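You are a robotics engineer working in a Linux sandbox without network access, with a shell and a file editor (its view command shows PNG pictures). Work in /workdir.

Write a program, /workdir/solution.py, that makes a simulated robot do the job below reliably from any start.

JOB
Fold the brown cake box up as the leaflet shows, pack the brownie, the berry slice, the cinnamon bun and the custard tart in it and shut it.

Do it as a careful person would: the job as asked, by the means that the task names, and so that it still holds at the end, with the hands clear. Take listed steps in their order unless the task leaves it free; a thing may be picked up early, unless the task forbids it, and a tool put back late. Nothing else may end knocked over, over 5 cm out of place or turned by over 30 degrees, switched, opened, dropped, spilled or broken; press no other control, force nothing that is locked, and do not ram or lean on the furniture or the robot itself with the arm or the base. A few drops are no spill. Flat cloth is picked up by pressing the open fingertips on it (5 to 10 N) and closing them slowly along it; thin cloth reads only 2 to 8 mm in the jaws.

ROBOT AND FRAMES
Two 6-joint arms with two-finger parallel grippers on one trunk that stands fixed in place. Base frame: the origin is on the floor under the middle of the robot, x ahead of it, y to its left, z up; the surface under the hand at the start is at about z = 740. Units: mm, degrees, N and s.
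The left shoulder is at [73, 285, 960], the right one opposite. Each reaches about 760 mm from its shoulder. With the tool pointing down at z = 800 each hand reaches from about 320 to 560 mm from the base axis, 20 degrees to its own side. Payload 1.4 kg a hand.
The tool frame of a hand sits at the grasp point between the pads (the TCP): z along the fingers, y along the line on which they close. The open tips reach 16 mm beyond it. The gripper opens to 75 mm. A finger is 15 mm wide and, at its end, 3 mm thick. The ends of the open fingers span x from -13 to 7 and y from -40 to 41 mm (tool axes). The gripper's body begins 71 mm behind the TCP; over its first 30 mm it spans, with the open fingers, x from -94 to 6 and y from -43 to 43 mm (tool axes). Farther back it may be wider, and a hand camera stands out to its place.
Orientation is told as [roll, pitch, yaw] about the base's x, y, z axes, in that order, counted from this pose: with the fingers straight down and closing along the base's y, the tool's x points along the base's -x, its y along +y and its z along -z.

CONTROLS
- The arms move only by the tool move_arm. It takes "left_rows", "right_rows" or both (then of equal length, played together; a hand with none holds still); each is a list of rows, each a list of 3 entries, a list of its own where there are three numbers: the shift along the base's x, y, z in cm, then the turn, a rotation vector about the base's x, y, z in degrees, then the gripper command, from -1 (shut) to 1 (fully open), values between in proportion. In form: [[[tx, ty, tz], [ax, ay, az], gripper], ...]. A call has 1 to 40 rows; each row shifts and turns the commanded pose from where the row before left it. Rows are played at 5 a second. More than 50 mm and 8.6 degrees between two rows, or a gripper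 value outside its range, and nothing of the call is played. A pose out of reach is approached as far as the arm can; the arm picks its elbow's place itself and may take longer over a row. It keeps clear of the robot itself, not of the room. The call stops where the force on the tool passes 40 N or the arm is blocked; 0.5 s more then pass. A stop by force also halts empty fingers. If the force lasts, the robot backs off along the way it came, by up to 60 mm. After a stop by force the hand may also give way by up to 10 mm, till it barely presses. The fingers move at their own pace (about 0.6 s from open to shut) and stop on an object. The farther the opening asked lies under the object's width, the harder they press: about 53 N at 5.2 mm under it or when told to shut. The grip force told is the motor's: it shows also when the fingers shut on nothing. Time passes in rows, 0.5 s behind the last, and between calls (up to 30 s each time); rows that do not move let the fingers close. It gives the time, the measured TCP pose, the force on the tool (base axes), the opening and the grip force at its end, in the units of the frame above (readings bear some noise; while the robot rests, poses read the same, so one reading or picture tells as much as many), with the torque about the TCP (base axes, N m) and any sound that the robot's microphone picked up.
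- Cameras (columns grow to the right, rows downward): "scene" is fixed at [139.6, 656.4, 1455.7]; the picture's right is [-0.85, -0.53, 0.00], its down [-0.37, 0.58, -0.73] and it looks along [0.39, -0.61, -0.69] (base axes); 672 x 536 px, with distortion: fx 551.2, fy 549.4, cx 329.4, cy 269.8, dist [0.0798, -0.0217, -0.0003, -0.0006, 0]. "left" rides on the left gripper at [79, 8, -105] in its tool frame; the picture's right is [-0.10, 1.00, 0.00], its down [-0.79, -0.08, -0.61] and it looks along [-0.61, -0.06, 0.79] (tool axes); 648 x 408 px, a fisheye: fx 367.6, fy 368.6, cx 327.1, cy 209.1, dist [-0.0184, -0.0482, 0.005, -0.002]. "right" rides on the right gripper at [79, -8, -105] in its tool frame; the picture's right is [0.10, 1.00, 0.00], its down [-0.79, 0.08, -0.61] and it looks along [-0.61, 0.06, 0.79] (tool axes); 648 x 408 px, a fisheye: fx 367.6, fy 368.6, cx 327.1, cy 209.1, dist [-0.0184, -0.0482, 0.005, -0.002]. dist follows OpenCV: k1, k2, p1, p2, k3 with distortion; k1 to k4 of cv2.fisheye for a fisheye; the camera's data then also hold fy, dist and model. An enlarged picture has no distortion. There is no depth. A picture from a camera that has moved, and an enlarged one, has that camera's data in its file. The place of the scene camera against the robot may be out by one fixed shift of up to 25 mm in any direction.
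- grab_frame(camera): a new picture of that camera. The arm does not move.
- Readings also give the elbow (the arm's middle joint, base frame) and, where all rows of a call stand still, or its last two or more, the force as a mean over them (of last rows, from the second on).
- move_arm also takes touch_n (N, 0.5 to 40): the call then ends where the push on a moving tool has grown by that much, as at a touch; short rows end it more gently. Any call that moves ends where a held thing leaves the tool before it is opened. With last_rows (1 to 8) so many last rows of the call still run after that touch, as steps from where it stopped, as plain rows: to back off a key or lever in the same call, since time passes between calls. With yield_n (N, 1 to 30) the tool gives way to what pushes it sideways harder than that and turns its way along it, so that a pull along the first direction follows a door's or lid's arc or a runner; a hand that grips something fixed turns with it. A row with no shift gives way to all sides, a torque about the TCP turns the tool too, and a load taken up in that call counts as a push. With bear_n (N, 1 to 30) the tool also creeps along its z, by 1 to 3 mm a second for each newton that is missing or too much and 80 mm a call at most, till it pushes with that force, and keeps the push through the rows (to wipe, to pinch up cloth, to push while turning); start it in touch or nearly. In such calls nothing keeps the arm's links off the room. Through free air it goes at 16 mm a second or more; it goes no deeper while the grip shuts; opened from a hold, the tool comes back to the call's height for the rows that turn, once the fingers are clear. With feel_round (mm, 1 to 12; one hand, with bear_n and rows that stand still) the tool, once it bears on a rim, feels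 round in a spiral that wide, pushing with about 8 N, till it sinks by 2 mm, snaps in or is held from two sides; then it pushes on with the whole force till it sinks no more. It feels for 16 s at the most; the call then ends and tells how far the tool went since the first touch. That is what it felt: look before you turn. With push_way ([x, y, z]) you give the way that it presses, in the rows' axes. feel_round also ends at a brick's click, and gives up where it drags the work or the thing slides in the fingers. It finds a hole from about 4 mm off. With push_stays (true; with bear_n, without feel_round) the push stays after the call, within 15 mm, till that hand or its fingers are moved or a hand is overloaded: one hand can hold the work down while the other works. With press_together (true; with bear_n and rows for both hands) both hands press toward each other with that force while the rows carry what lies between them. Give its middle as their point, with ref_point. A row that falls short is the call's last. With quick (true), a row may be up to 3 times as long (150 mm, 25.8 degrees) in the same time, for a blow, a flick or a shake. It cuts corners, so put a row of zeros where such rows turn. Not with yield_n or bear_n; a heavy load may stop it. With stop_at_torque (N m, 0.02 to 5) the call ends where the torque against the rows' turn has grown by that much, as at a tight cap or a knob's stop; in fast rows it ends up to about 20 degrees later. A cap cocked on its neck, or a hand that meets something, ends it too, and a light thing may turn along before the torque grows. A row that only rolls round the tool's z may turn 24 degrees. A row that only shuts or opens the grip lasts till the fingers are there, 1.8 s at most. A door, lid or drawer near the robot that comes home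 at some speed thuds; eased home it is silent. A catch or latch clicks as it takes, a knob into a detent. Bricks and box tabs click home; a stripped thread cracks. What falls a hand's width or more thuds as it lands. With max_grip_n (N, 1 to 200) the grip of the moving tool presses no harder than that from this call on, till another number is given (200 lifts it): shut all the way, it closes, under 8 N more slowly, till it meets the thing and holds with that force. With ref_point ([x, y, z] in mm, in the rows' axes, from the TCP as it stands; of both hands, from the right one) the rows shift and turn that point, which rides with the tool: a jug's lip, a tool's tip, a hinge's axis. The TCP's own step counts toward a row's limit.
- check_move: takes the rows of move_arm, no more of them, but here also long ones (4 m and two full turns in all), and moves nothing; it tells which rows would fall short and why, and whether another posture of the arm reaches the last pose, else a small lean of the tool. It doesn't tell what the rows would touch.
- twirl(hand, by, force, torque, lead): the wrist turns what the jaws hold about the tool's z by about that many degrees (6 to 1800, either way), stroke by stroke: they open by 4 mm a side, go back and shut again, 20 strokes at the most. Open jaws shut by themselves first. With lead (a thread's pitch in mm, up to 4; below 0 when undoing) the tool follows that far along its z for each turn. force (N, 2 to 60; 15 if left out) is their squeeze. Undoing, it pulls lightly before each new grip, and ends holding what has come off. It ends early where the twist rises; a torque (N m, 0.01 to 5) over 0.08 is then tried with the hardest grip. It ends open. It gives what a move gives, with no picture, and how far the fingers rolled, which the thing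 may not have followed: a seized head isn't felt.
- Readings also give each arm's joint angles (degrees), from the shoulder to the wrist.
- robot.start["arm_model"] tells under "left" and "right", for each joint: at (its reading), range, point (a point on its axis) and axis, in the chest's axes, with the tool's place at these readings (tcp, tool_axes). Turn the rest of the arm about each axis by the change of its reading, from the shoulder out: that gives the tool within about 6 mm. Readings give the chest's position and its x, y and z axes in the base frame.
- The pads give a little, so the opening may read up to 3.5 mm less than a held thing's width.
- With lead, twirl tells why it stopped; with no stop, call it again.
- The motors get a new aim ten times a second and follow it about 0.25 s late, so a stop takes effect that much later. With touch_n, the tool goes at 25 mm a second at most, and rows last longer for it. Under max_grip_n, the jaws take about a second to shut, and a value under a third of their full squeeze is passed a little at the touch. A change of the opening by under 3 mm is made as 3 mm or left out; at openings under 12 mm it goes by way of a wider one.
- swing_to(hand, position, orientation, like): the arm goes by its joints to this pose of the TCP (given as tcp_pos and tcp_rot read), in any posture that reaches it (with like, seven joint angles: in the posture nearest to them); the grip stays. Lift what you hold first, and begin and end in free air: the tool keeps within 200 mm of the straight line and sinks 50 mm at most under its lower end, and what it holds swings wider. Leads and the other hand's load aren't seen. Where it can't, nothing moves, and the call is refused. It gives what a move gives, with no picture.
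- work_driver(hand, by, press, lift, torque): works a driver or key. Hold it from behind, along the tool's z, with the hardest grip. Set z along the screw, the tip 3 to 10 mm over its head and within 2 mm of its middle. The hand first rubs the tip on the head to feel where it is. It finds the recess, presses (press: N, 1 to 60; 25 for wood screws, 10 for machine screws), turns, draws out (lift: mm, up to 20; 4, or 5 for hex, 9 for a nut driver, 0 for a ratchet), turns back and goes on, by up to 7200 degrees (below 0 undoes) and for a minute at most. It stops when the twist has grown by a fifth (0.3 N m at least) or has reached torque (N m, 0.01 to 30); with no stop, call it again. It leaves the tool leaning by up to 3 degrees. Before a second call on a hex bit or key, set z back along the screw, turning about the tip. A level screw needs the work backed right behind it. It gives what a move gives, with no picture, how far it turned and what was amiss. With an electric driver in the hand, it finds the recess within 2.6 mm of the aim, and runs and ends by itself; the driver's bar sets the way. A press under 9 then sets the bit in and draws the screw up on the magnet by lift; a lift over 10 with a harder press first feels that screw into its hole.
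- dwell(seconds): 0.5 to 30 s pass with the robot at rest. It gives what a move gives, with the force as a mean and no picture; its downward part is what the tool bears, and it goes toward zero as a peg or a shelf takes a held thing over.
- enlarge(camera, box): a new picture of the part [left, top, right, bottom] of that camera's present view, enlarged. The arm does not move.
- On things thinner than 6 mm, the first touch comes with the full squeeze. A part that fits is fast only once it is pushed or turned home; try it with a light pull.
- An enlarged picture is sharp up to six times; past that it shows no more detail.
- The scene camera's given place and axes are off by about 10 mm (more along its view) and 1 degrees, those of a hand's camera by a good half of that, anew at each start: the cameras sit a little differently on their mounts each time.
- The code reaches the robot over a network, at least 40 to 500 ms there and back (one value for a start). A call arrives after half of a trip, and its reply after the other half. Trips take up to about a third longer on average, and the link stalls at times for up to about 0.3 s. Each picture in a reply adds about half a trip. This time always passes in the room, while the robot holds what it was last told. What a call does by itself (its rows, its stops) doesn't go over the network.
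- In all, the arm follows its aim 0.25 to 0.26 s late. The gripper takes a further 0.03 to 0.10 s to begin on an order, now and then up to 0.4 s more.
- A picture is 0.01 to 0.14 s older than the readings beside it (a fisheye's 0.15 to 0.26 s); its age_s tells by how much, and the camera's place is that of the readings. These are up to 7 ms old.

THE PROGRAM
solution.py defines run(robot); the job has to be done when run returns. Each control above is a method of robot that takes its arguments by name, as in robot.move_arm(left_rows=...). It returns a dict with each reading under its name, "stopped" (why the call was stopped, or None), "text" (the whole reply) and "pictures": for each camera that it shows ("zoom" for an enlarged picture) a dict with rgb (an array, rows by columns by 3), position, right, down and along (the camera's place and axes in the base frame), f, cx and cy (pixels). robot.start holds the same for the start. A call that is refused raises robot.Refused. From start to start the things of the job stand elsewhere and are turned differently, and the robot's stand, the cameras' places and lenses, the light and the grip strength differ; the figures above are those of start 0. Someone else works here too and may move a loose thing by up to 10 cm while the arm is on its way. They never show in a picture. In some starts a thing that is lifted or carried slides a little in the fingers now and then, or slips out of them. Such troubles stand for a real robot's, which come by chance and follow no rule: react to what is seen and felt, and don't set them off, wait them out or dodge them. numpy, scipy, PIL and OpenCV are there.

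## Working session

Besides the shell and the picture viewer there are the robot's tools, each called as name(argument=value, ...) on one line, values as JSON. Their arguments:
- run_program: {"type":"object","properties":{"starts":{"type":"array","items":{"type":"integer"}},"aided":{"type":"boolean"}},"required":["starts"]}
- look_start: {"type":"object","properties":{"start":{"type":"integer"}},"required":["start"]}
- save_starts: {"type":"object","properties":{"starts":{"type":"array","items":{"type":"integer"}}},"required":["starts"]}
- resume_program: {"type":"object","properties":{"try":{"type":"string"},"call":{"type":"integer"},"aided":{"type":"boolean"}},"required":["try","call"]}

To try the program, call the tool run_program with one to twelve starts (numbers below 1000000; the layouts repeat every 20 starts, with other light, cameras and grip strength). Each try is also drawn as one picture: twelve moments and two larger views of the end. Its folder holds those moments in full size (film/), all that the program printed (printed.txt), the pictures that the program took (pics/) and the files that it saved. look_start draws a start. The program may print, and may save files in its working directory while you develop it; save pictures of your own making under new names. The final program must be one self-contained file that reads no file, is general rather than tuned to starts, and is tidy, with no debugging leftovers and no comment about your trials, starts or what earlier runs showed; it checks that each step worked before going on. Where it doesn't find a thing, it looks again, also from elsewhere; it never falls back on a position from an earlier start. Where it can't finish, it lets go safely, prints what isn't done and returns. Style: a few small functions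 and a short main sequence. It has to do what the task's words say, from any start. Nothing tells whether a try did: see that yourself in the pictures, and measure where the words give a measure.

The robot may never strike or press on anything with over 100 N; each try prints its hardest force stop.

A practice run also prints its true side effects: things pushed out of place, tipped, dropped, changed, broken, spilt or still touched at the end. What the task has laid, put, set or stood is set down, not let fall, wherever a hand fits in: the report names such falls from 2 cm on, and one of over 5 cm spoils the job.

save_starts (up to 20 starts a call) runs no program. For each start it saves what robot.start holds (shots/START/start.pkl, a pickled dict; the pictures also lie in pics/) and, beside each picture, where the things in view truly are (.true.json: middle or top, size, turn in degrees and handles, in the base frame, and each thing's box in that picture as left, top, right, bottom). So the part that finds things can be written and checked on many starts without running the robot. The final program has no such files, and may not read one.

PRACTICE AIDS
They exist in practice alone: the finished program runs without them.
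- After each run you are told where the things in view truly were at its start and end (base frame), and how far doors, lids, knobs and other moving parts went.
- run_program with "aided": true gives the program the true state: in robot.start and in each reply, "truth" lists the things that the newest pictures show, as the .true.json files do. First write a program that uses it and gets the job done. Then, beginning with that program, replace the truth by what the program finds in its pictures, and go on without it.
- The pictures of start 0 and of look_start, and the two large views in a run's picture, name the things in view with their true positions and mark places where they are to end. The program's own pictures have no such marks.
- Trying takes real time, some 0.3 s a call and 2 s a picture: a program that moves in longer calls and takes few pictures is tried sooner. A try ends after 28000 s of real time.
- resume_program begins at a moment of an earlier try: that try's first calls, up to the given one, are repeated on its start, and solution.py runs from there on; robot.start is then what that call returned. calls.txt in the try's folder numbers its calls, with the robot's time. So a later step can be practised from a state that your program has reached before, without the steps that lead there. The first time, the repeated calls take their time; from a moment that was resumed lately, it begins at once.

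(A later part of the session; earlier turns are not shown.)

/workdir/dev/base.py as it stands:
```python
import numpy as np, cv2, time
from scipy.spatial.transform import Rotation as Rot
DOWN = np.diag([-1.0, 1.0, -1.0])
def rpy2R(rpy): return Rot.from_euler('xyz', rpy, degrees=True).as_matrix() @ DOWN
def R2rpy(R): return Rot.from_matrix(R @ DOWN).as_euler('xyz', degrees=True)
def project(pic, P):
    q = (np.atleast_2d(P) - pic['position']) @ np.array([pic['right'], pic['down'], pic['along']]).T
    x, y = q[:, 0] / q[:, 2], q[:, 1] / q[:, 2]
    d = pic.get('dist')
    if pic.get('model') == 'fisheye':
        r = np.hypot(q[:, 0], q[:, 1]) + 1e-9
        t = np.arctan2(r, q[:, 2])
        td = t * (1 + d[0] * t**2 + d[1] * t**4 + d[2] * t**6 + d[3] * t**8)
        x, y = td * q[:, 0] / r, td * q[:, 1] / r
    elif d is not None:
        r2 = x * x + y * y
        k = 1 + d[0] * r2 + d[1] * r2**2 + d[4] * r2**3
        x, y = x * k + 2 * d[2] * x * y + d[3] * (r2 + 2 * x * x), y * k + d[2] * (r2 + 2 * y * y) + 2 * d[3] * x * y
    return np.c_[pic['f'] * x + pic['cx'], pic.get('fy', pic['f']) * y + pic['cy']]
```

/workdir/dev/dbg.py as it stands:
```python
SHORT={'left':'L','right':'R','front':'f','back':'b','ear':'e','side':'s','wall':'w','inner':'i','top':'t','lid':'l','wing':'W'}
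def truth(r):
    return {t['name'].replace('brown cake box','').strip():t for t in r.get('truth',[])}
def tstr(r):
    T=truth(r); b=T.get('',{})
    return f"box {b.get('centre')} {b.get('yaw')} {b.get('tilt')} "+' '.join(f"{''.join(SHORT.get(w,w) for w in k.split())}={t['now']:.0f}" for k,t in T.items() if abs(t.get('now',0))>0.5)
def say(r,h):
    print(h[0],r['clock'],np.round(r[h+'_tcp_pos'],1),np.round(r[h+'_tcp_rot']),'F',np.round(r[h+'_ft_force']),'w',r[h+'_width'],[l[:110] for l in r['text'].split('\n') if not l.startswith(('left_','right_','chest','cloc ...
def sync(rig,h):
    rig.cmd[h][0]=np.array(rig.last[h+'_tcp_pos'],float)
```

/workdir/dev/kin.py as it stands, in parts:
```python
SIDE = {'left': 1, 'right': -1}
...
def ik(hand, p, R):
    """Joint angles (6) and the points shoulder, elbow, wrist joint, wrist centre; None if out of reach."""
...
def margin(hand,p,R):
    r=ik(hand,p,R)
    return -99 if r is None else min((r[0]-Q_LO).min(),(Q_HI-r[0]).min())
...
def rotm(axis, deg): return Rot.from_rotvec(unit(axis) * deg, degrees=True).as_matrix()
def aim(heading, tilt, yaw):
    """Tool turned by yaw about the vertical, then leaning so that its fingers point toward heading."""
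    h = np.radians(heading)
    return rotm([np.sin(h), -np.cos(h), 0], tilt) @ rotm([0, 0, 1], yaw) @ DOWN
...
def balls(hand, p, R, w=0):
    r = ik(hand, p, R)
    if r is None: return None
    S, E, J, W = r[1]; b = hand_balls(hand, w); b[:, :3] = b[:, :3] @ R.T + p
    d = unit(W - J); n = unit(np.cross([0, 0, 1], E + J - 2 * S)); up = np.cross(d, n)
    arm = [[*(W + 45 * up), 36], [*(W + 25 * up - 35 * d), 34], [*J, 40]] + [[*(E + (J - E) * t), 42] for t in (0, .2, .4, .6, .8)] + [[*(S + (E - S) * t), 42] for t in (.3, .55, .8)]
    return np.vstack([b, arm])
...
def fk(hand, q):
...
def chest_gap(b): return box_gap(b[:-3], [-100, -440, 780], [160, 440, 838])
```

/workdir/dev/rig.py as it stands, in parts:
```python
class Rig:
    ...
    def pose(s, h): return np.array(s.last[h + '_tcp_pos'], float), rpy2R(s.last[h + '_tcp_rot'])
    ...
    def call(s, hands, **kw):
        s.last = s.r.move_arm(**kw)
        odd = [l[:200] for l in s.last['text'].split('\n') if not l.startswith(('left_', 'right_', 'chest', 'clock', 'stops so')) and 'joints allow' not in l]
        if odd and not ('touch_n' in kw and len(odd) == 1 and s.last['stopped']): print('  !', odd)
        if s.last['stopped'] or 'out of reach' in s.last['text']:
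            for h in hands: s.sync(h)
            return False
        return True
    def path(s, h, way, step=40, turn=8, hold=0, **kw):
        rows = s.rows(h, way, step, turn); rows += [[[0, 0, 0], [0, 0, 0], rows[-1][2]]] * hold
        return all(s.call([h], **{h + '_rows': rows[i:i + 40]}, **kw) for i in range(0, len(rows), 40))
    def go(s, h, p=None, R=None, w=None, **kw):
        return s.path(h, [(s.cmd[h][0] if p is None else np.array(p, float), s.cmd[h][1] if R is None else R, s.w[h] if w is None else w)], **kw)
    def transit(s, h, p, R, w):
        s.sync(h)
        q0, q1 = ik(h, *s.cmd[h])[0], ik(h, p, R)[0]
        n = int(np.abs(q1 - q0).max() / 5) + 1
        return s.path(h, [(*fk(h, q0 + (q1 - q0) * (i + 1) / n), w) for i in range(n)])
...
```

```bash
cd /workdir; cat > dev/model.py <<'E'
# name: (parent, point on the crease, crease axis, outline); in the flat blank's frame, z = 0 on the table
def _blank():
    def both(half): return half + [(-u, v) for u, v in half[::-1]]
    parts = {'base': (None, None, None, both([(86.5, -91.5), (86.5, 91.5)])),
             'front': ('base', (0, -91.5), (-1, 0), both([(87.9, -142.5), (87.9, -91.5)])),
             'top': ('front', (0, -142.5), (-1, 0), both([(83.7, -149.5), (83.7, -142.5)])),
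             'inner': ('top', (0, -149.5), (-1, 0), both([(30.2, -197.1), (32.1, -199.9), (63.3, -199.9), (64.8, -197.1), (80.9, -197.1), (83.5, -149.5)])),
             'back': ('base', (0, 91.5), (1, 0), both([(86.6, 91.5), (86.6, 142.8)])),
             'lid': ('back', (0, 142.8), (1, 0), both([(82.8, 142.8), (82.8, 315.8)])),
             'tuck': ('lid', (0, 315.8), (1, 0), both([(77.3, 315.8), (65.9, 358.5)]))}
    for n, s in (('L', -1), ('R', 1)):
        flip = lambda pts, t=1: [(s * u, t * v) for u, v in pts][::s * t]
        parts['side' + n] = ('base', (s * 86.5, 0), (0, -s), flip([(86.5, -88.3), (137.7, -88.3), (137.7, 88.3), (86.5, 88.3)]))
        ear = [(90, 88.3), (135.8, 88.3), (135.8, 127.3), (125.4, 147), (90, 147)]
        parts['earF' + n] = ('side' + n, (0, -88.3), (-1, 0), flip(ear, -1))
        parts['earB' + n] = ('side' + n, (0, 88.3), (1, 0), flip(ear))
        parts['wing' + n] = ('lid', (s * 82.3, 0), (0, -s), flip([(82.8, 148.9), (91.7, 151), (100.7, 156.6), (108.6, 166.7), (125.5, 196.6), (125.5, 292.4), (82.8, 309.1)]))
    return parts
PARTS = _blank()
def frames(ang):
    """Rotation and shift that take each panel from the flat blank to its place at these crease angles."""
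    out = {}
    for n, (parent, at, axis, _) in PARTS.items():
        if parent is None: out[n] = (np.eye(3), np.zeros(3)); continue
        R0, t0 = out[parent]; R = rotm([*axis, 0], ang.get(n, 0.0)); at = np.array([*at, 1.5])
        out[n] = (R0 @ R, R0 @ (at - R @ at) + t0)
    return out
def on(ang, name, pts):
    R, t = frames(ang)[name]
    return np.asarray(pts, float) @ R.T + t
E
cat > dev/util.py <<'E'
import json,numpy as np,cv2,pickle,os
_d=os.path.dirname(os.path.abspath(__file__))
for _f in ('base','kin','model'): exec(open(f'{_d}/{_f}.py').read())
np.set_printoptions(precision=1,suppress=True,linewidth=160)
def load(f):
    p=json.load(open(f.replace('.png','.json')))
    p={k:(np.array(v,float) if isinstance(v,list) else v) for k,v in p.items()}
    p['rgb']=cv2.imread(f)[:,:,::-1].copy(); return p
def save(f,rgb): cv2.imwrite(f,np.ascontiguousarray(rgb[:,:,::-1]))
def start(i):
    s=pickle.load(open(f'{_d}/../shots/{i}/start.pkl','rb')); th={}
    for c in('scene','left','right'):
        for x in json.load(open(f'{_d}/../shots/{i}/pics/000_{c}.true.json'))['things']: th[x['name'].replace('brown cake box','').strip()]=x
    return s,th
def sheet(ims,cols,f,scale=1):
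    ims=[cv2.resize(i,None,fx=scale,fy=scale,interpolation=cv2.INTER_AREA) if scale!=1 else i for i in ims]
    h=max(i.shape[0] for i in ims);w=max(i.shape[1] for i in ims)
    W=np.full((h*((len(ims)+cols-1)//cols),w*cols,3),255,np.uint8)
    for k,i in enumerate(ims): W[k//cols*h:k//cols*h+i.shape[0],k%cols*w:k%cols*w+i.shape[1]]=i if i.ndim==3 else i[...,None]
    save(f,W)
def wire(pic,c,Rb,ang={},col=(0,255,255),im=None):
    im=pic['rgb'].copy() if im is None else im
    for n,(R,t) in frames(ang).items():
        o=np.array(PARTS[n][3],float); o=np.vstack([np.linspace(a,b,6) for a,b in zip(o,np.roll(o,-1,0))])
        P=(np.c_[o,np.full(len(o),3 if not ang else 1.5)]@R.T+t)@Rb.T+c
        cv2.polylines(im,[(project(pic,P)*8).astype(np.int32)],True,col,1,cv2.LINE_AA,3)
    return im
E
cat > tmp/t.py <<'E'
import sys; sys.path.insert(0,'dev')
from util import *
ims=[]
for i in range(12):
    s,th=start(i); c=np.array(th['']['centre']);c[2]=740
    ims.append(wire(s['pictures']['left'],c,rotm([0,0,1],th['']['yaw'])))
sheet(ims,3,'tmp/a.png')
E
python3 tmp/t.py
```

```text
(no output)
```

View /workdir/tmp/a.png

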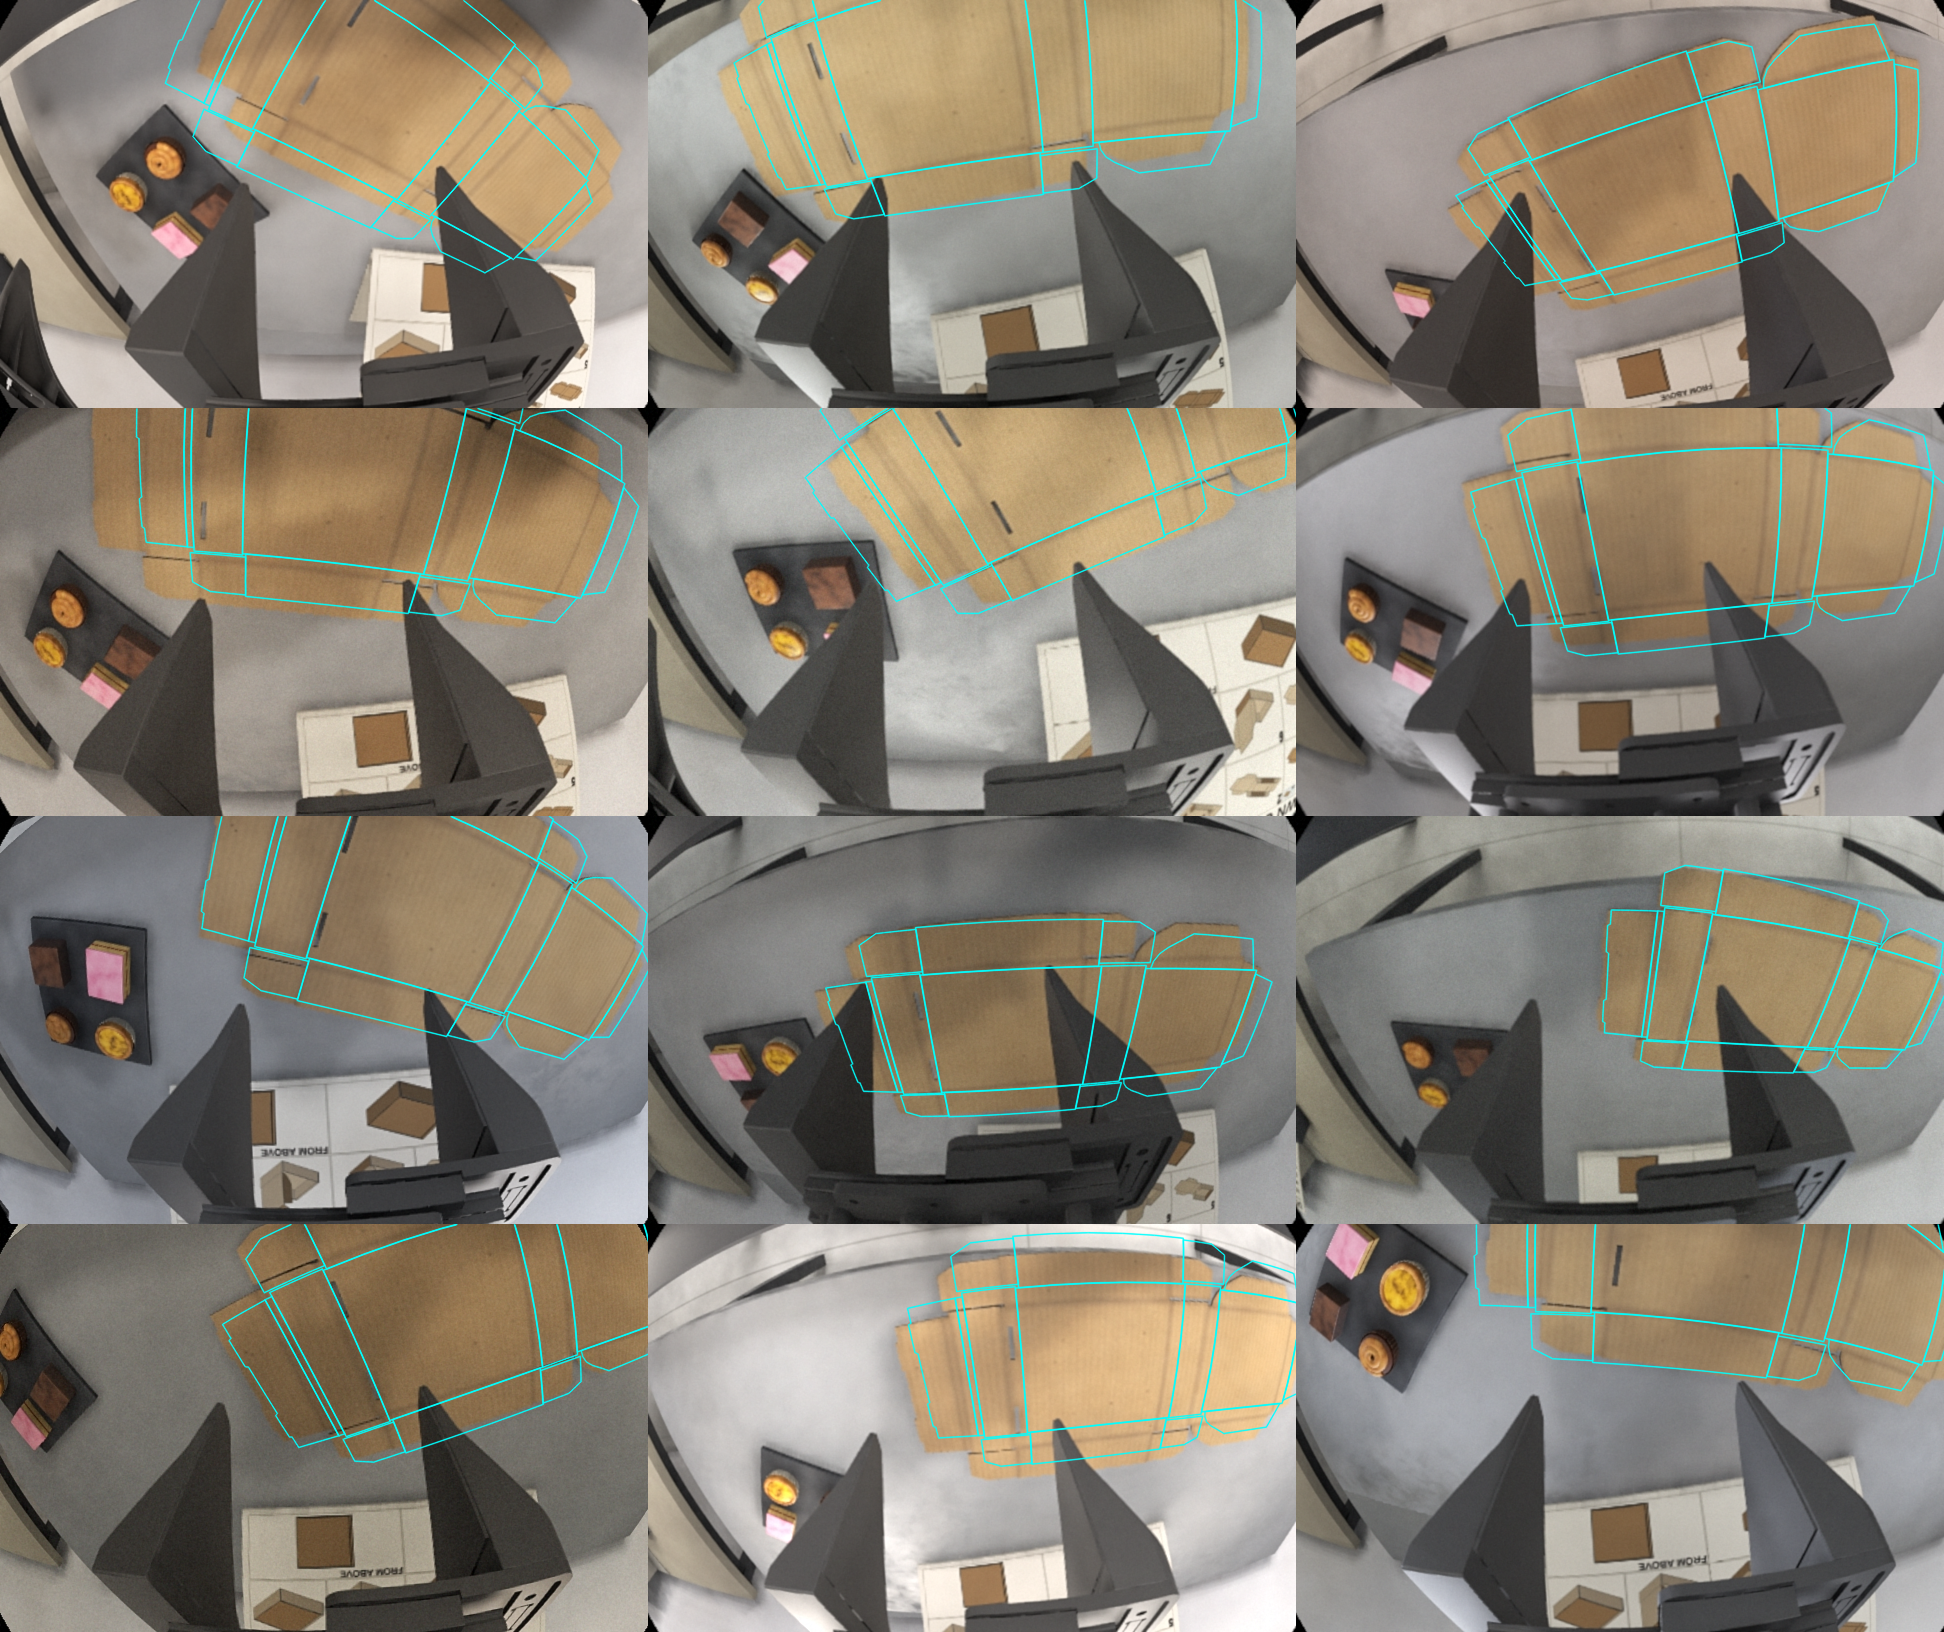

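```bash
cd /workdir; python3 - <<'E'
s=open('dev/rig.py').read()
s=s.replace("        odd = [l","        LOG.append({'cmd': {h: s.cmd[h] for h in SIDE}, 'kw': {k: v for k, v in kw.items() if 'rows' not in k}, 'hands': hands, 'r': {k: v for k, v in s.last.items() if k != 'pictures'}})\n        odd = [l")
s="LOG = []\n"+s+'''    def look(s, cam):
        r = s.r.grab_frame(camera=cam); pic = r['pictures'][cam]
        LOG.append({'pic': pic, 'cam': cam, 'r': {k: v for k, v in s.last.items() if k != 'pictures'}, 'truth': r.get('truth')})
        return pic
def dump():
    import pickle
    pickle.dump(LOG, open('log.pkl', 'wb'))
'''
open('dev/rig.py','w').write(s)
E
cat > dev/e4.py <<'E'
def run(robot):
    rig=Rig(robot); rng=np.random.default_rng(1)
    T=truth(robot.start)['']; c=np.array(T['centre']);c[2]=740
    park={'left':([300,420,940],aim(0,0,0),75),'right':([300,-420,940],aim(0,0,0),75)}
    for h in SIDE: rig.transit(h,*park[h])
    for h in SIDE:
        n=0
        while n<16:
            R=aim(rng.uniform(-100,100),rng.uniform(0,35),rng.uniform(-110,110)-SIDE[h]*35); p=c+[rng.uniform(-100,110),rng.uniform(-120,120),rng.uniform(60,150)]
            if margin(h,p,R)<6: continue
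            b=balls(h,p,R,75)
            if chest_gap(b)<60 or (b[:,2]-b[:,3]).min()<785 or b[:,0].max()>560: continue
            q0,q1=ik(h,*rig.pose(h))[0],ik(h,p,R)[0]
            bs=[balls(h,*fk(h,q0+(q1-q0)*t),75) for t in np.linspace(0,1,9)]
            if min(chest_gap(b) for b in bs)<25 or min((b[:,2]-b[:,3]).min() for b in bs)<775: continue
            n+=1
            rig.transit(h,p,R,75 if n%4 else 0); rig.go(h,hold=1); rig.look(h)
        rig.go(h,rig.pose(h)[0]+[0,0,30])
        # stiffness
        R=aim(-SIDE[h]*40,10,-SIDE[h]*40); p=c+[20,SIDE[h]*20,60]
        rig.transit(h,p,R,0); p=c+[20,SIDE[h]*20,28]; rig.go(h,p)
        for d in ([0,0,-6],[0,0,-10],[0,0,-14],[0,0,-18],[0,0,-22],[8,0,-22],[-8,0,-22],[0,8,-22],[0,-8,-22],[0,0,-22],[0,0,-16],[0,0,-10],[0,0,30]):
            rig.go(h,p+d,hold=3)
        rig.transit(h,*park[h])
    dump()
E
cat dev/base.py dev/kin.py dev/rig.py dev/dbg.py dev/e4.py > solution.py
```

```text
(no output)
```

run_program(starts=[1,21], aided=true)

```text
start 1: the program crashed; ended at 145 s after 91 calls; force stops 0; side effects: none; picture: runs/012_start1/film.png
truly, at the start (base frame, mm): brown cake box middle [342.0, 42.0, 741.0], turned 4.0 degrees; brownie middle [450.0, -200.0, 759.0], turned 31.0 degrees; brown cake box inside top [342.0, 44.0, 743.0], turned 4.0 degrees; berry slice middle [529.0, -158.0, 759.0], turned 25.0 degrees; cinnamon bun middle [495.0, -283.0, 761.0], turned 48.0 degrees; custard tart middle [572.0, -240.0, 759.0], turned 28.0 degrees; brown cake box back wall middle [334.0, 159.0, 741.0], turned to -0.0 degrees (shut 90.0, open 0.0); brown cake box left side middle [230.0, 34.0, 741.0], turned to -0.0 degrees (shut 90.0, open 0.0); brown cake box left back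 ear middle [222.0, 151.0, 741.0], turned to 0.0 degrees (shut 90.0, open 0.0); brown cake box right side middle [454.0, 50.0, 741.0], turned to 0.0 degrees (shut 90.0, open 0.0); brown cake box right back ear middle [445.0, 167.0, 741.0], turned to 0.0 degrees (shut 90.0, open 0.0); brown cake box front wall middle [351.0, -75.0, 741.0], turned to -0.0 degrees (shut 90.0, open 0.0); brown cake box lid middle [326.0, 271.0, 741.0], turned to 0.0 degrees (shut 90.0, open 0.0); brown cake box left front ear middle [239.0, -83.0, 741.0], turned to -0.0 degrees (shut 90.0, open 0.0); brown cake box wall top middle [353.0, -104.0, 741.0], turned to -0.0 degrees (shut 90.0, open 0.0); brown cake box right front ear middle [463.0, -67.0, 741.0], turned to -0.0 degrees (shut 90.0, open 0.0)
truly, at the end (base frame, mm): brown cake box middle [342.0, 42.0, 742.0], turned 4.0 degrees; brownie middle [450.0, -200.0, 759.0], turned 31.0 degrees; brown cake box inside top [342.0, 44.0, 743.0], turned 4.0 degrees; berry slice middle [529.0, -158.0, 759.0], turned 25.0 degrees; cinnamon bun middle [495.0, -283.0, 761.0], turned 48.0 degrees; custard tart middle [572.0, -240.0, 759.0], turned 28.0 degrees; brown cake box back wall middle [334.0, 159.0, 742.0], turned to 0.0 degrees (shut 90.0, open 0.0); brown cake box right back ear middle [446.0, 167.0, 742.0], turned to 0.0 degrees (shut 90.0, open 0.0); brown cake box right side middle [454.0, 50.0, 742.0], turned to 0.0 degrees (shut 90.0, open 0.0); brown cake box left back ear middle [222.0, 151.0, 742.0], turned to 0.0 degrees (shut 90.0, open 0.0); brown cake box lid middle [326.0, 271.0, 742.0], turned to -0.0 degrees (shut 90.0, open 0.0); brown cake box left side middle [230.0, 34.0, 742.0], turned to 0.0 degrees (shut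 90.0, open 0.0); brown cake box lid flap middle [318.0, 378.0, 741.0], turned to 0.0 degrees (shut 90.0, open 0.0); brown cake box right lid wing middle [427.0, 282.0, 742.0], turned to 0.0 degrees (shut 90.0, open 0.0); brown cake box front wall middle [351.0, -75.0, 741.0], turned to -0.0 degrees (shut 90.0, open 0.0); brown cake box left lid wing middle [224.0, 267.0, 742.0], turned to -0.0 degrees (shut 90.0, open 0.0)
truly, parts that move: brown cake box back wall turns from 90 (shut) to 0 (open) degrees: -0 at the start, -0 to -0 on the way, 0 at the end; brown cake box left side turns from 90 (shut) to 0 (open) degrees: -0 at the start, -0 to -0 on the way, 0 at the end; brown cake box left back ear turns from 90 (shut) to 0 (open) degrees: 0 at the start, 0 to 0 on the way, 0 at the end; brown cake box right side turns from 90 (shut) to 0 (open) degrees: 0 at the start, 0 to 0 on the way, 0 at the end; brown cake box right back ear turns from 90 (shut) to 0 (open) degrees: 0 at the start, 0 to 0 on the way, 0 at the end; brown cake box front wall turns from 90 (shut) to 0 (open) degrees: -0 at the start, -0 to -0 on the way, -0 at the end; brown cake box lid turns from 90 (shut) to 0 (open) degrees: 0 at the start, 0 to 0 on the way, -0 at the end; brown cake box left front ear turns from 90 (shut) to 0 (open) degrees: -0 at the start, -0 to -0 on the way, -0 at the end
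Traceback (most recent call last):
  File "solution.py", line 146, in run
    q0,q1=ik(h,*rig.pose(h))[0],ik(h,p,R)[0]
          ~~~~~~~~~~~~~~~~~~^^^
TypeError: 'NoneType' object is not subscriptable

start 21: the program ran to its end; ended at 211 s after 132 calls; force stops 0; side effects: none; picture: runs/012_start21/film.png
truly, at the start (base frame, mm): brown cake box middle [342.0, 42.0, 741.0], turned 4.0 degrees; brownie middle [450.0, -200.0, 759.0], turned 31.0 degrees; brown cake box inside top [342.0, 44.0, 743.0], turned 4.0 degrees; berry slice middle [529.0, -158.0, 759.0], turned 25.0 degrees; cinnamon bun middle [495.0, -283.0, 761.0], turned 48.0 degrees; custard tart middle [572.0, -240.0, 759.0], turned 28.0 degrees; brown cake box left side middle [230.0, 34.0, 741.0], turned to -0.0 degrees (shut 90.0, open 0.0); brown cake box left front ear middle [239.0, -83.0, 741.0], turned to -0.0 degrees (shut 90.0, open 0.0); brown cake box left back ear middle [222.0, 151.0, 741.0], turned to 0.0 degrees (shut 90.0, open 0.0); brown cake box front wall middle [351.0, -75.0, 741.0], turned to -0.0 degrees (shut 90.0, open 0.0); brown cake box back wall middle [334.0, 159.0, 741.0], turned to -0.0 degrees (shut 90.0, open 0.0); brown cake box inner wall middle [355.0, -132.0, 741.0], turned to 0.0 degrees (shut 90.0, open 0.0); brown cake box wall top middle [353.0, -104.0, 741.0], turned to -0.0 degrees (shut 90.0, open 0.0); brown cake box right side middle [454.0, 50.0, 741.0], turned to 0.0 degrees (shut 90.0, open 0.0); serving slate middle [512.0, -220.0, 744.0], turned 28.0 degrees; brown cake box right front ear middle [463.0, -67.0, 741.0], turned to -0.0 degrees (shut 90.0, open 0.0)
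truly, at the end (base frame, mm): brown cake box middle [342.0, 42.0, 742.0], turned 4.0 degrees; brownie middle [450.0, -200.0, 759.0], turned 31.0 degrees; brown cake box inside top [342.0, 44.0, 743.0], turned 4.0 degrees; berry slice middle [529.0, -158.0, 759.0], turned 25.0 degrees; cinnamon bun middle [495.0, -283.0, 761.0], turned 48.0 degrees; custard tart middle [572.0, -240.0, 759.0], turned 28.0 degrees; brown cake box lid flap middle [318.0, 378.0, 741.0], turned to 0.0 degrees (shut 90.0, open 0.0); brown cake box lid middle [326.0, 271.0, 742.0], turned to -0.0 degrees (shut 90.0, open 0.0); brown cake box left lid wing middle [224.0, 267.0, 742.0], turned to -0.0 degrees (shut 90.0, open 0.0); brown cake box right lid wing middle [427.0, 282.0, 742.0], turned to 0.0 degrees (shut 90.0, open 0.0); brown cake box back wall middle [334.0, 159.0, 742.0], turned to 0.0 degrees (shut 90.0, open 0.0); brown cake box left back ear middle [222.0, 151.0, 742.0], turned to 0.0 degrees (shut 90.0, open 0.0); brown cake box right back ear middle [446.0, 167.0, 742.0], turned to 0.0 degrees (shut 90.0, open 0.0); serving slate middle [512.0, -220.0, 744.0], turned 28.0 degrees; brown cake box inner wall middle [355.0, -132.0, 742.0], turned to -0.0 degrees (shut 90.0, open 0.0); brown cake box wall top middle [353.0, -103.0, 742.0], turned to -0.0 degrees (shut 90.0, open 0.0)
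truly, parts that move: brown cake box left side turns from 90 (shut) to 0 (open) degrees: -0 at the start, -0 to -0 on the way, 0 at the end; brown cake box left front ear turns from 90 (shut) to 0 (open) degrees: -0 at the start, -0 to -0 on the way, 0 at the end; brown cake box left back ear turns from 90 (shut) to 0 (open) degrees: 0 at the start, 0 to 0 on the way, 0 at the end; brown cake box front wall turns from 90 (shut) to 0 (open) degrees: -0 at the start, -0 to -0 on the way, 0 at the end; brown cake box back wall turns from 90 (shut) to 0 (open) degrees: -0 at the start, -0 to -0 on the way, 0 at the end; brown cake box inner wall turns from 90 (shut) to 0 (open) degrees: 0 at the start, 0 to 0 on the way, -0 at the end; brown cake box wall top turns from 90 (shut) to 0 (open) degrees: -0 at the start, -0 to -0 on the way, -0 at the end; brown cake box right side turns from 90 (shut) to 0 (open) degrees: 0 at the start, 0 to 0 on the way, 0 at the end
```

```bash
cd /workdir; ls runs/012* runs/013* | grep -v png
```

```text
runs/012_start1:
calls.txt
film
pics
printed.txt
solution.py

runs/012_start21:
calls.txt
film
log.pkl
pics
printed.txt
solution.pyls: cannot access 'runs/013*': No such file or directory
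```

```bash
cd /workdir; cat >> dev/kin.py <<'E'
def jacobian(hand, q, tip=(0, 0, 16)):
    """Shift (mm) of a point of the tool and turn (degrees) of the tool for a degree of each joint."""
    p0, R0 = fk(hand, q); J = np.zeros((6, 6))
    for i in range(6):
        p, R = fk(hand, q + 0.01 * np.eye(6)[i])
        J[:, i] = np.r_[p + R @ tip - p0 - R0 @ tip, Rot.from_matrix(R @ R0.T).as_rotvec(degrees=True)] * 100
    return J
def joints(reply, hand): return np.delete(np.array(reply[hand + '_joint angles'], float), 2)
E
cat > tmp/t.py <<'E'
import sys; sys.path.insert(0,'dev')
from util import *
L=pickle.load(open('runs/012_start21/log.pkl','rb'))
np.set_printoptions(precision=2,suppress=True,linewidth=200)
for e in L:
    if 'cmd' not in e: continue
    h=e['hands'][0]; r=e['r']
    if h+'_mean force' not in r: continue
    q=joints(r,h); qc=ik(h,*e['cmd'][h])[0]
    J=jacobian(h,q,(0,0,0)); F=np.array(r[h+'_mean force']);M=np.array(r[h+'_moment'])
    tau=-(J[:3].T@F/1000*57.3+J[3:].T@M)
    print(h[0],'dq',qc-q,'tau',tau,'F',F.round(1),'dp',(e['cmd'][h][0]-r[h+'_tcp_pos']).round(1))
E
python3 tmp/t.py
```

```text
l dq [ 0.34  0.6  -0.08 -0.36  0.81  0.26] tau [-0.04  0.16  0.12  0.03 -0.01  0.  ] F [ 0.  -0.1  0.3] dp [-0.4 -0.9 -2.7]
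l dq [ 0.04 -0.82  0.53 -0.1  -0.32  0.36] tau [-0.1   0.03  0.45  0.4   0.05 -0.05] F [ 0.8 -1.3 -0.6] dp [-1.7 -0.2  1.6]
l dq [ 0.26  0.45 -0.19 -0.39 -0.1  -0.36] tau [ 0.23  0.04 -0.23 -0.2  -0.14 -0.01] F [-0.2  1.   0.4] dp [-0.3 -2.7 -2. ]
l dq [-0.53 -0.41 -0.06  0.81 -0.26  0.48] tau [ 0.03 -0.07  0.06  0.11 -0.01 -0.03] F [ 0.3 -0.3 -0.4] dp [-0.2  2.8  3.2]
l dq [ 0.13  0.1   0.43 -0.53  0.55 -0.68] tau [-0.09 -0.26 -0.69 -0.55  0.05  0.03] F [-2.1  1.1 -0.3] dp [ 0.7  1.2 -2.7]
l dq [ 0.12 -0.32 -0.45  0.44 -0.45 -0.13] tau [ 0.15  0.03  0.36  0.24 -0.08 -0.  ] F [ 1.1 -0.6 -0.1] dp [-0.2 -1.9  3.3]
l dq [-0.19  0.38  0.11  0.33  0.03  0.75] tau [-0.01 -0.33 -0.81 -0.56 -0.02  0.1 ] F [-1.6  1.4 -0.3] dp [-0.7  2.1 -2.7]
l dq [-0.25  0.35 -0.39 -0.29 -1.1  -0.95] tau [-0.02  0.26  0.32  0.15  0.05 -0.05] F [ 0.4 -0.5  0.5] dp [ 1.6 -1.4  0.6]
l dq [ 0.02 -0.14  0.3   0.27  0.54  0.61] tau [-0.01 -0.   -0.13 -0.11  0.    0.03] F [-0.5  0.2  0.1] dp [-1.9  2.2 -0.8]
l dq [ 0.05  0.05 -0.11  0.03 -0.18 -0.29] tau [ 0.11 -0.04 -0.38 -0.32 -0.02 -0.02] F [-1.2  0.8  0.3] dp [ 0.1 -1.  -0.1]
l dq [ 0.03  0.25 -0.37 -0.3   0.01  0.49] tau [-0.14 -0.26 -0.73 -0.55  0.02  0.08] F [-2.   1.4  0.1] dp [ 2.1 -2.3  0.2]
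l dq [ 0.1  -0.52  0.43  0.34  0.36 -0.36] tau [ 0.13  0.12  0.53  0.42 -0.03 -0.07] F [ 1.3 -1.1 -0.1] dp [-1.6  3.1  1.9]
l dq [ 0.13  0.4  -0.15 -0.38 -0.18  0.85] tau [ 0.02  0.15  0.28  0.16 -0.01 -0.05] F [ 0.4 -0.5  0.2] dp [ 0.7 -2.4 -2.1]
l dq [-0.25 -0.27  0.4  -0.44 -0.58 -0.97] tau [-0.08 -0.15 -0.5  -0.36  0.03 -0.05] F [-1.3  0.6  0.1] dp [1.1 0.4 0.4]
l dq [ 0.11 -0.14  0.3   0.29 -0.04  1.1 ] tau [ 0.05 -0.18 -0.4  -0.26 -0.03  0.08] F [-0.6  1.  -0.1] dp [-2.1  0.9 -0. ]
l dq [-0.09  0.32 -0.79  0.52 -0.53 -0.84] tau [-0.1  -0.22 -0.22 -0.05  0.08 -0.03] F [-0.5 -0.  -0.6] dp [ 1.5 -2.   1.1]
l dq [-0.1   0.79 -0.27 -0.31 -0.19  0.53] tau [-0.    0.11 -0.12 -0.17  0.02  0.04] F [-0.4  0.4  0.7] dp [-0.3 -0.6 -4.4]
l dq [-0.1   0.83 -0.12 -0.41 -0.29  0.53] tau [-0.08  0.24  0.16  0.02  0.01  0.04] F [ 0.1 -0.2  0.6] dp [-0.4 -0.3 -4.7]
l dq [ 0.    0.98 -0.08 -0.8  -0.29  0.53] tau [-0.09  2.23  0.91 -0.28  0.02  0.  ] F [-0.8  0.4  6.8] dp [-0.7 -0.7 -6.3]
l dq [-0.1   1.44  0.05 -1.38 -0.29  0.43] tau [-0.1   5.05  2.25 -0.45  0.04 -0.02] F [-1.3  0.6 14.9] dp [-0.3 -0.7 -9.3]
l dq [-0.1   1.81  0.16 -1.96 -0.29  0.43] tau [-0.33  8.36  3.79 -0.63  0.   -0.01] F [-2.2  0.6 24.4] dp [  0.3  -1.1 -12.5]
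l dq [-0.3   1.75  0.15 -3.29  0.18  0.04] tau [-0.93  8.94  3.91 -0.9   0.35 -0.1 ] F [-3.4 -0.4 26.2] dp [  6.7  -2.  -12. ]
l dq [ 0.03  1.6   0.51 -1.21 -0.77  0.84] tau [-0.09  9.27  4.87 -0.13 -0.1   0.05] F [-0.3  0.  26.1] dp [ -5.4   0.1 -11.8]
l dq [-0.11  1.72  0.39 -1.4   1.05  0.03] tau [-0.88  9.43  4.6  -0.44  0.45 -0.16] F [-2.5 -1.1 27.2] dp [ -0.7   4.7 -12.4]
l dq [ 0.3   1.73  0.17 -3.   -0.64  1.01] tau [ 0.23  8.87  3.94 -0.81 -0.22  0.05] F [-1.4  1.9 25.9] dp [  1.2  -6.9 -12. ]
l dq [ 0.    1.81  0.16 -2.06 -0.39  0.33] tau [-0.64  8.93  4.58 -0.27  0.17 -0.09] F [-1.4 -1.1 25.2] dp [  0.1  -1.8 -12.3]
l dq [ 0.1   1.26 -0.11 -0.94 -0.19  0.43] tau [-0.32  5.05  3.05  0.23  0.08 -0.03] F [ 0.5 -1.5 13.4] dp [-0.8 -1.  -7.8]
l dq [ 0.1   0.63 -0.32  0.09 -0.19  0.43] tau [-0.25  2.14  1.39  0.18  0.06 -0.06] F [ 0.2 -1.1  5.5] dp [-1.1 -0.8 -2.9]
l dq [ 0.2   0.28 -0.86  0.79  0.01  0.53] tau [-0.07 -0.3  -0.25 -0.07  0.03 -0.02] F [-0.3 -0.  -0.7] dp [-0.3 -2.3  1.2]
r dq [-0.16  0.23 -0.1   0.07  0.32  0.18] tau [ 0.03  0.05 -0.22 -0.2  -0.04 -0.  ] F [-0.5 -0.8  0.5] dp [ 1.  -1.2 -1.1]
r dq [ 0.24 -0.33  0.41 -0.08 -0.18  0.62] tau [ 0.02 -0.05 -0.28 -0.23 -0.03  0.02] F [-0.7 -0.8  0.1] dp [-2.3  0.7  0.3]
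r dq [-0.05 -0.02  0.02 -0.17 -0.55 -0.6 ] tau [-0.03  0.28  0.41  0.26  0.01  0.01] F [0.7 0.8 0.5] dp [0.5 1.2 0.9]
r dq [-0.02 -0.08  0.63 -0.65  0.34  0.55] tau [ 0.09  0.12 -0.27 -0.31 -0.04  0.06] F [-0.8 -1.   0.8] dp [ 0.4 -1.4 -1.3]
r dq [ 0.04  0.11 -0.48  0.71 -0.55 -0.67] tau [ 0.15  0.22  0.65  0.55 -0.05 -0.08] F [ 1.9  1.  -0.1] dp [-1.5  0.8  1.8]
r dq [-0.3  -0.12  0.01 -0.32  0.26 -0.31] tau [-0.14  0.09  0.61  0.48  0.08 -0.08] F [ 0.9  1.9 -0.2] dp [ 3.  -0.9  1.2]
r dq [ 0.09  0.06  0.5  -0.5  -0.62  0.77] tau [ 0.04 -0.1  -0.02  0.03 -0.04  0.02] F [ 0.2 -0.  -0.3] dp [-2.   1.8 -1.8]
r dq [-0.1  -1.8   3.29 -1.96 -0.02 -0.82] tau [-0.01  0.02  0.32  0.55  0.01  0.06] F [ 1.2  1.8 -0.4] dp [ 1.6 -0.2  1.5]
r dq [-0.17 -0.26  0.73 -0.92 -0.32  0.56] tau [ 0.13  0.    0.55  0.46 -0.06  0.03] F [ 1.4  1.7 -0.6] dp [-0.2 -0.  -0.5]
r dq [-0.01  0.17  0.17  0.19  0.41 -0.46] tau [-0.04  0.15  0.21  0.13 -0.    0.01] F [0.4 0.4 0.2] dp [ 0.2 -2.4 -1.3]
r dq [ 0.35 -0.14  0.52 -0.46  0.56  0.93] tau [ 0.1  -0.46 -0.79 -0.57  0.    0.09] F [-1.6 -1.6 -0.2] dp [-0.5  0.6 -1.4]
r dq [-0.07  0.04 -0.92  0.92 -0.79 -0.71] tau [-0.   -0.34 -0.13  0.08 -0.05 -0.01] F [ 0.2  0.2 -0.9] dp [-1.2  0.8  4.4]
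r dq [-0.03  0.43 -0.03 -0.57  0.45  0.46] tau [-0.15 -0.25 -0.09  0.04  0.06 -0.01] F [-0.1  0.4 -0.6] dp [ 3.1  0.1 -2.8]
r dq [ 0.38  0.04 -0.15  0.45 -0.21  0.01] tau [ 0.09  0.15  0.4   0.21 -0.03 -0.08] F [0.7 0.6 0.4] dp [-2.6  0.8  0. ]
r dq [-0.08 -0.1   0.58 -0.68 -0.1  -0.41] tau [-0.11 -0.14 -0.55 -0.33  0.02  0.03] F [-1.4 -0.7  0.2] dp [-0.5 -0.9 -0.8]
r dq [-0.1   0.1  -0.07 -0.04  0.49 -0.07] tau [ 0.18 -0.5  -0.92 -0.72  0.03 -0.04] F [-1.9 -2.7 -0.4] dp [ 1.6 -1.  -0.2]
r dq [ 0.02  0.47 -0.07 -0.33 -0.75 -0.18] tau [-0.09  0.24 -0.05 -0.17 -0.01 -0.01] F [-0.6 -0.3  0.9] dp [-1.3  1.5 -3.2]
r dq [ 0.02  0.52 -0.11 -0.25 -0.75 -0.08] tau [-0.1   0.24  0.09 -0.04  0.   -0.  ] F [-0.2  0.1  0.7] dp [-1.3  1.3 -3.1]
r dq [ 0.02  0.69  0.14 -0.86 -0.75 -0.08] tau [-0.23  1.47 -0.06 -0.76  0.05  0.01] F [-2.5 -1.9  5. ] dp [-1.4  1.5 -5.8]
r dq [-0.08  1.06  0.28 -1.37 -0.75 -0.08] tau [-0.09  3.59  1.36 -0.49  0.06 -0.02] F [-1.4 -1.2  9.4] dp [-0.8  1.3 -9.1]
r dq [-0.08  1.44  0.39 -1.97 -0.75 -0.08] tau [-0.16  6.3   2.48 -0.77 -0.    0.02] F [-2.2 -1.8 16.4] dp [ -1.    1.7 -12. ]
r dq [-0.2   1.34  0.52 -3.22  0.22 -0.49] tau [-0.8   7.05  2.47 -1.19  0.33 -0.12] F [-4.3 -1.7 18.8] dp [  5.7   2.2 -12. ]
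r dq [ 0.06  1.18  0.78 -1.18 -1.43  0.55] tau [ 0.46  8.42  4.38 -0.01 -0.24  0.08] F [ 0.9 -0.6 20.1] dp [ -6.2   0.2 -11.7]
r dq [ 0.    1.41  0.18 -2.92 -1.44  0.49] tau [ 0.21  7.69  2.8  -1.21 -0.15  0.13] F [-2.3 -3.4 20.4] dp [  1.1   7.4 -11.8]
r dq [-0.18  1.31  0.42 -0.78  0.03 -0.37] tau [-0.69  9.21  4.69 -0.1   0.3  -0.08] F [-1.3  0.9 22.3] dp [ -1.5  -4.6 -11.3]
r dq [-0.08  1.44  0.19 -1.77 -0.25  0.22] tau [-0.03  7.8   3.17 -0.84  0.03  0.03] F [-2.2 -2.2 20.1] dp [  0.5   0.7 -11.6]
r dq [-0.08  1.02 -0.09 -0.87 -0.25  0.22] tau [ 0.03  5.59  2.9  -0.06 -0.02  0.05] F [ 0.2  0.  13.4] dp [ 0.   0.5 -7. ]
r dq [ 0.02  0.42 -0.11 -0.05 -0.25  0.22] tau [ 0.1   1.87  0.63 -0.34 -0.    0.01] F [-0.6 -1.   5.1] dp [-0.5  0.2 -2.2]
r dq [ 0.12 -0.06 -0.22  0.24 -0.25  0.32] tau [-0.08 -0.27 -0.03  0.14  0.03 -0.  ] F [ 0.1  0.4 -0.9] dp [-0.8  1.3  1. ]
```

```bash
cd /workdir; cat > tmp/t.py <<'E'
import sys; sys.path.insert(0,'dev')
from util import *
np.set_printoptions(precision=2,suppress=True,linewidth=200)
for i in range(0,20,3):
    s,th=start(i)
    for h in SIDE:
        p=s['pictures'][h];R=rpy2R(s[h+'_tcp_rot'])
        print(i,h,(p['position']-s[h+'_tcp_pos'])@R,p['right']@R,p['along']@R)
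L=pickle.load(open('runs/012_start21/log.pkl','rb'))
P=[e for e in L if 'pic' in e]
ims=[cv2.resize(P[k]['pic']['rgb'][120:408,100:560],None,fx=2,fy=2,interpolation=cv2.INTER_CUBIC) for k in (0,3,17,19)]
sheet(ims,2,'tmp/a.png')
E
python3 tmp/t.py
```

```text
0 left [  79.62    8.31 -105.89] [-0.1  1.   0. ] [-0.61 -0.06  0.79]
0 right [  79.34   -7.43 -104.63] [ 0.1  1.  -0. ] [-0.61  0.06  0.79]
3 left [  79.38    8.33 -106.02] [-0.1  1.  -0. ] [-0.61 -0.06  0.79]
3 right [  79.25   -7.28 -104.58] [0.1 1.  0. ] [-0.61  0.06  0.79]
6 left [  79.37    8.02 -106.12] [-0.1  1.  -0. ] [-0.61 -0.06  0.79]
6 right [  79.43   -7.29 -104.55] [0.1 1.  0. ] [-0.61  0.06  0.79]
9 left [  79.66    7.91 -105.66] [-0.1  1.  -0. ] [-0.61 -0.06  0.79]
9 right [  79.36   -7.56 -104.88] [ 0.1  1.  -0. ] [-0.61  0.06  0.79]
12 left [  79.42    8.38 -106.02] [-0.1  1.   0. ] [-0.61 -0.06  0.79]
12 right [  83.17   -7.65 -101.8 ] [0.1 1.  0. ] [-0.61  0.06  0.79]
15 left [  79.49    8.12 -105.86] [-0.1  1.  -0. ] [-0.61 -0.06  0.79]
15 right [  79.17   -7.43 -104.84] [ 0.1  1.  -0. ] [-0.61  0.06  0.79]
18 left [  79.52    7.75 -105.88] [-0.09  1.   -0.  ] [-0.61 -0.06  0.79]
18 right [  79.27   -7.59 -104.42] [0.1 1.  0. ] [-0.61  0.06  0.79]
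```

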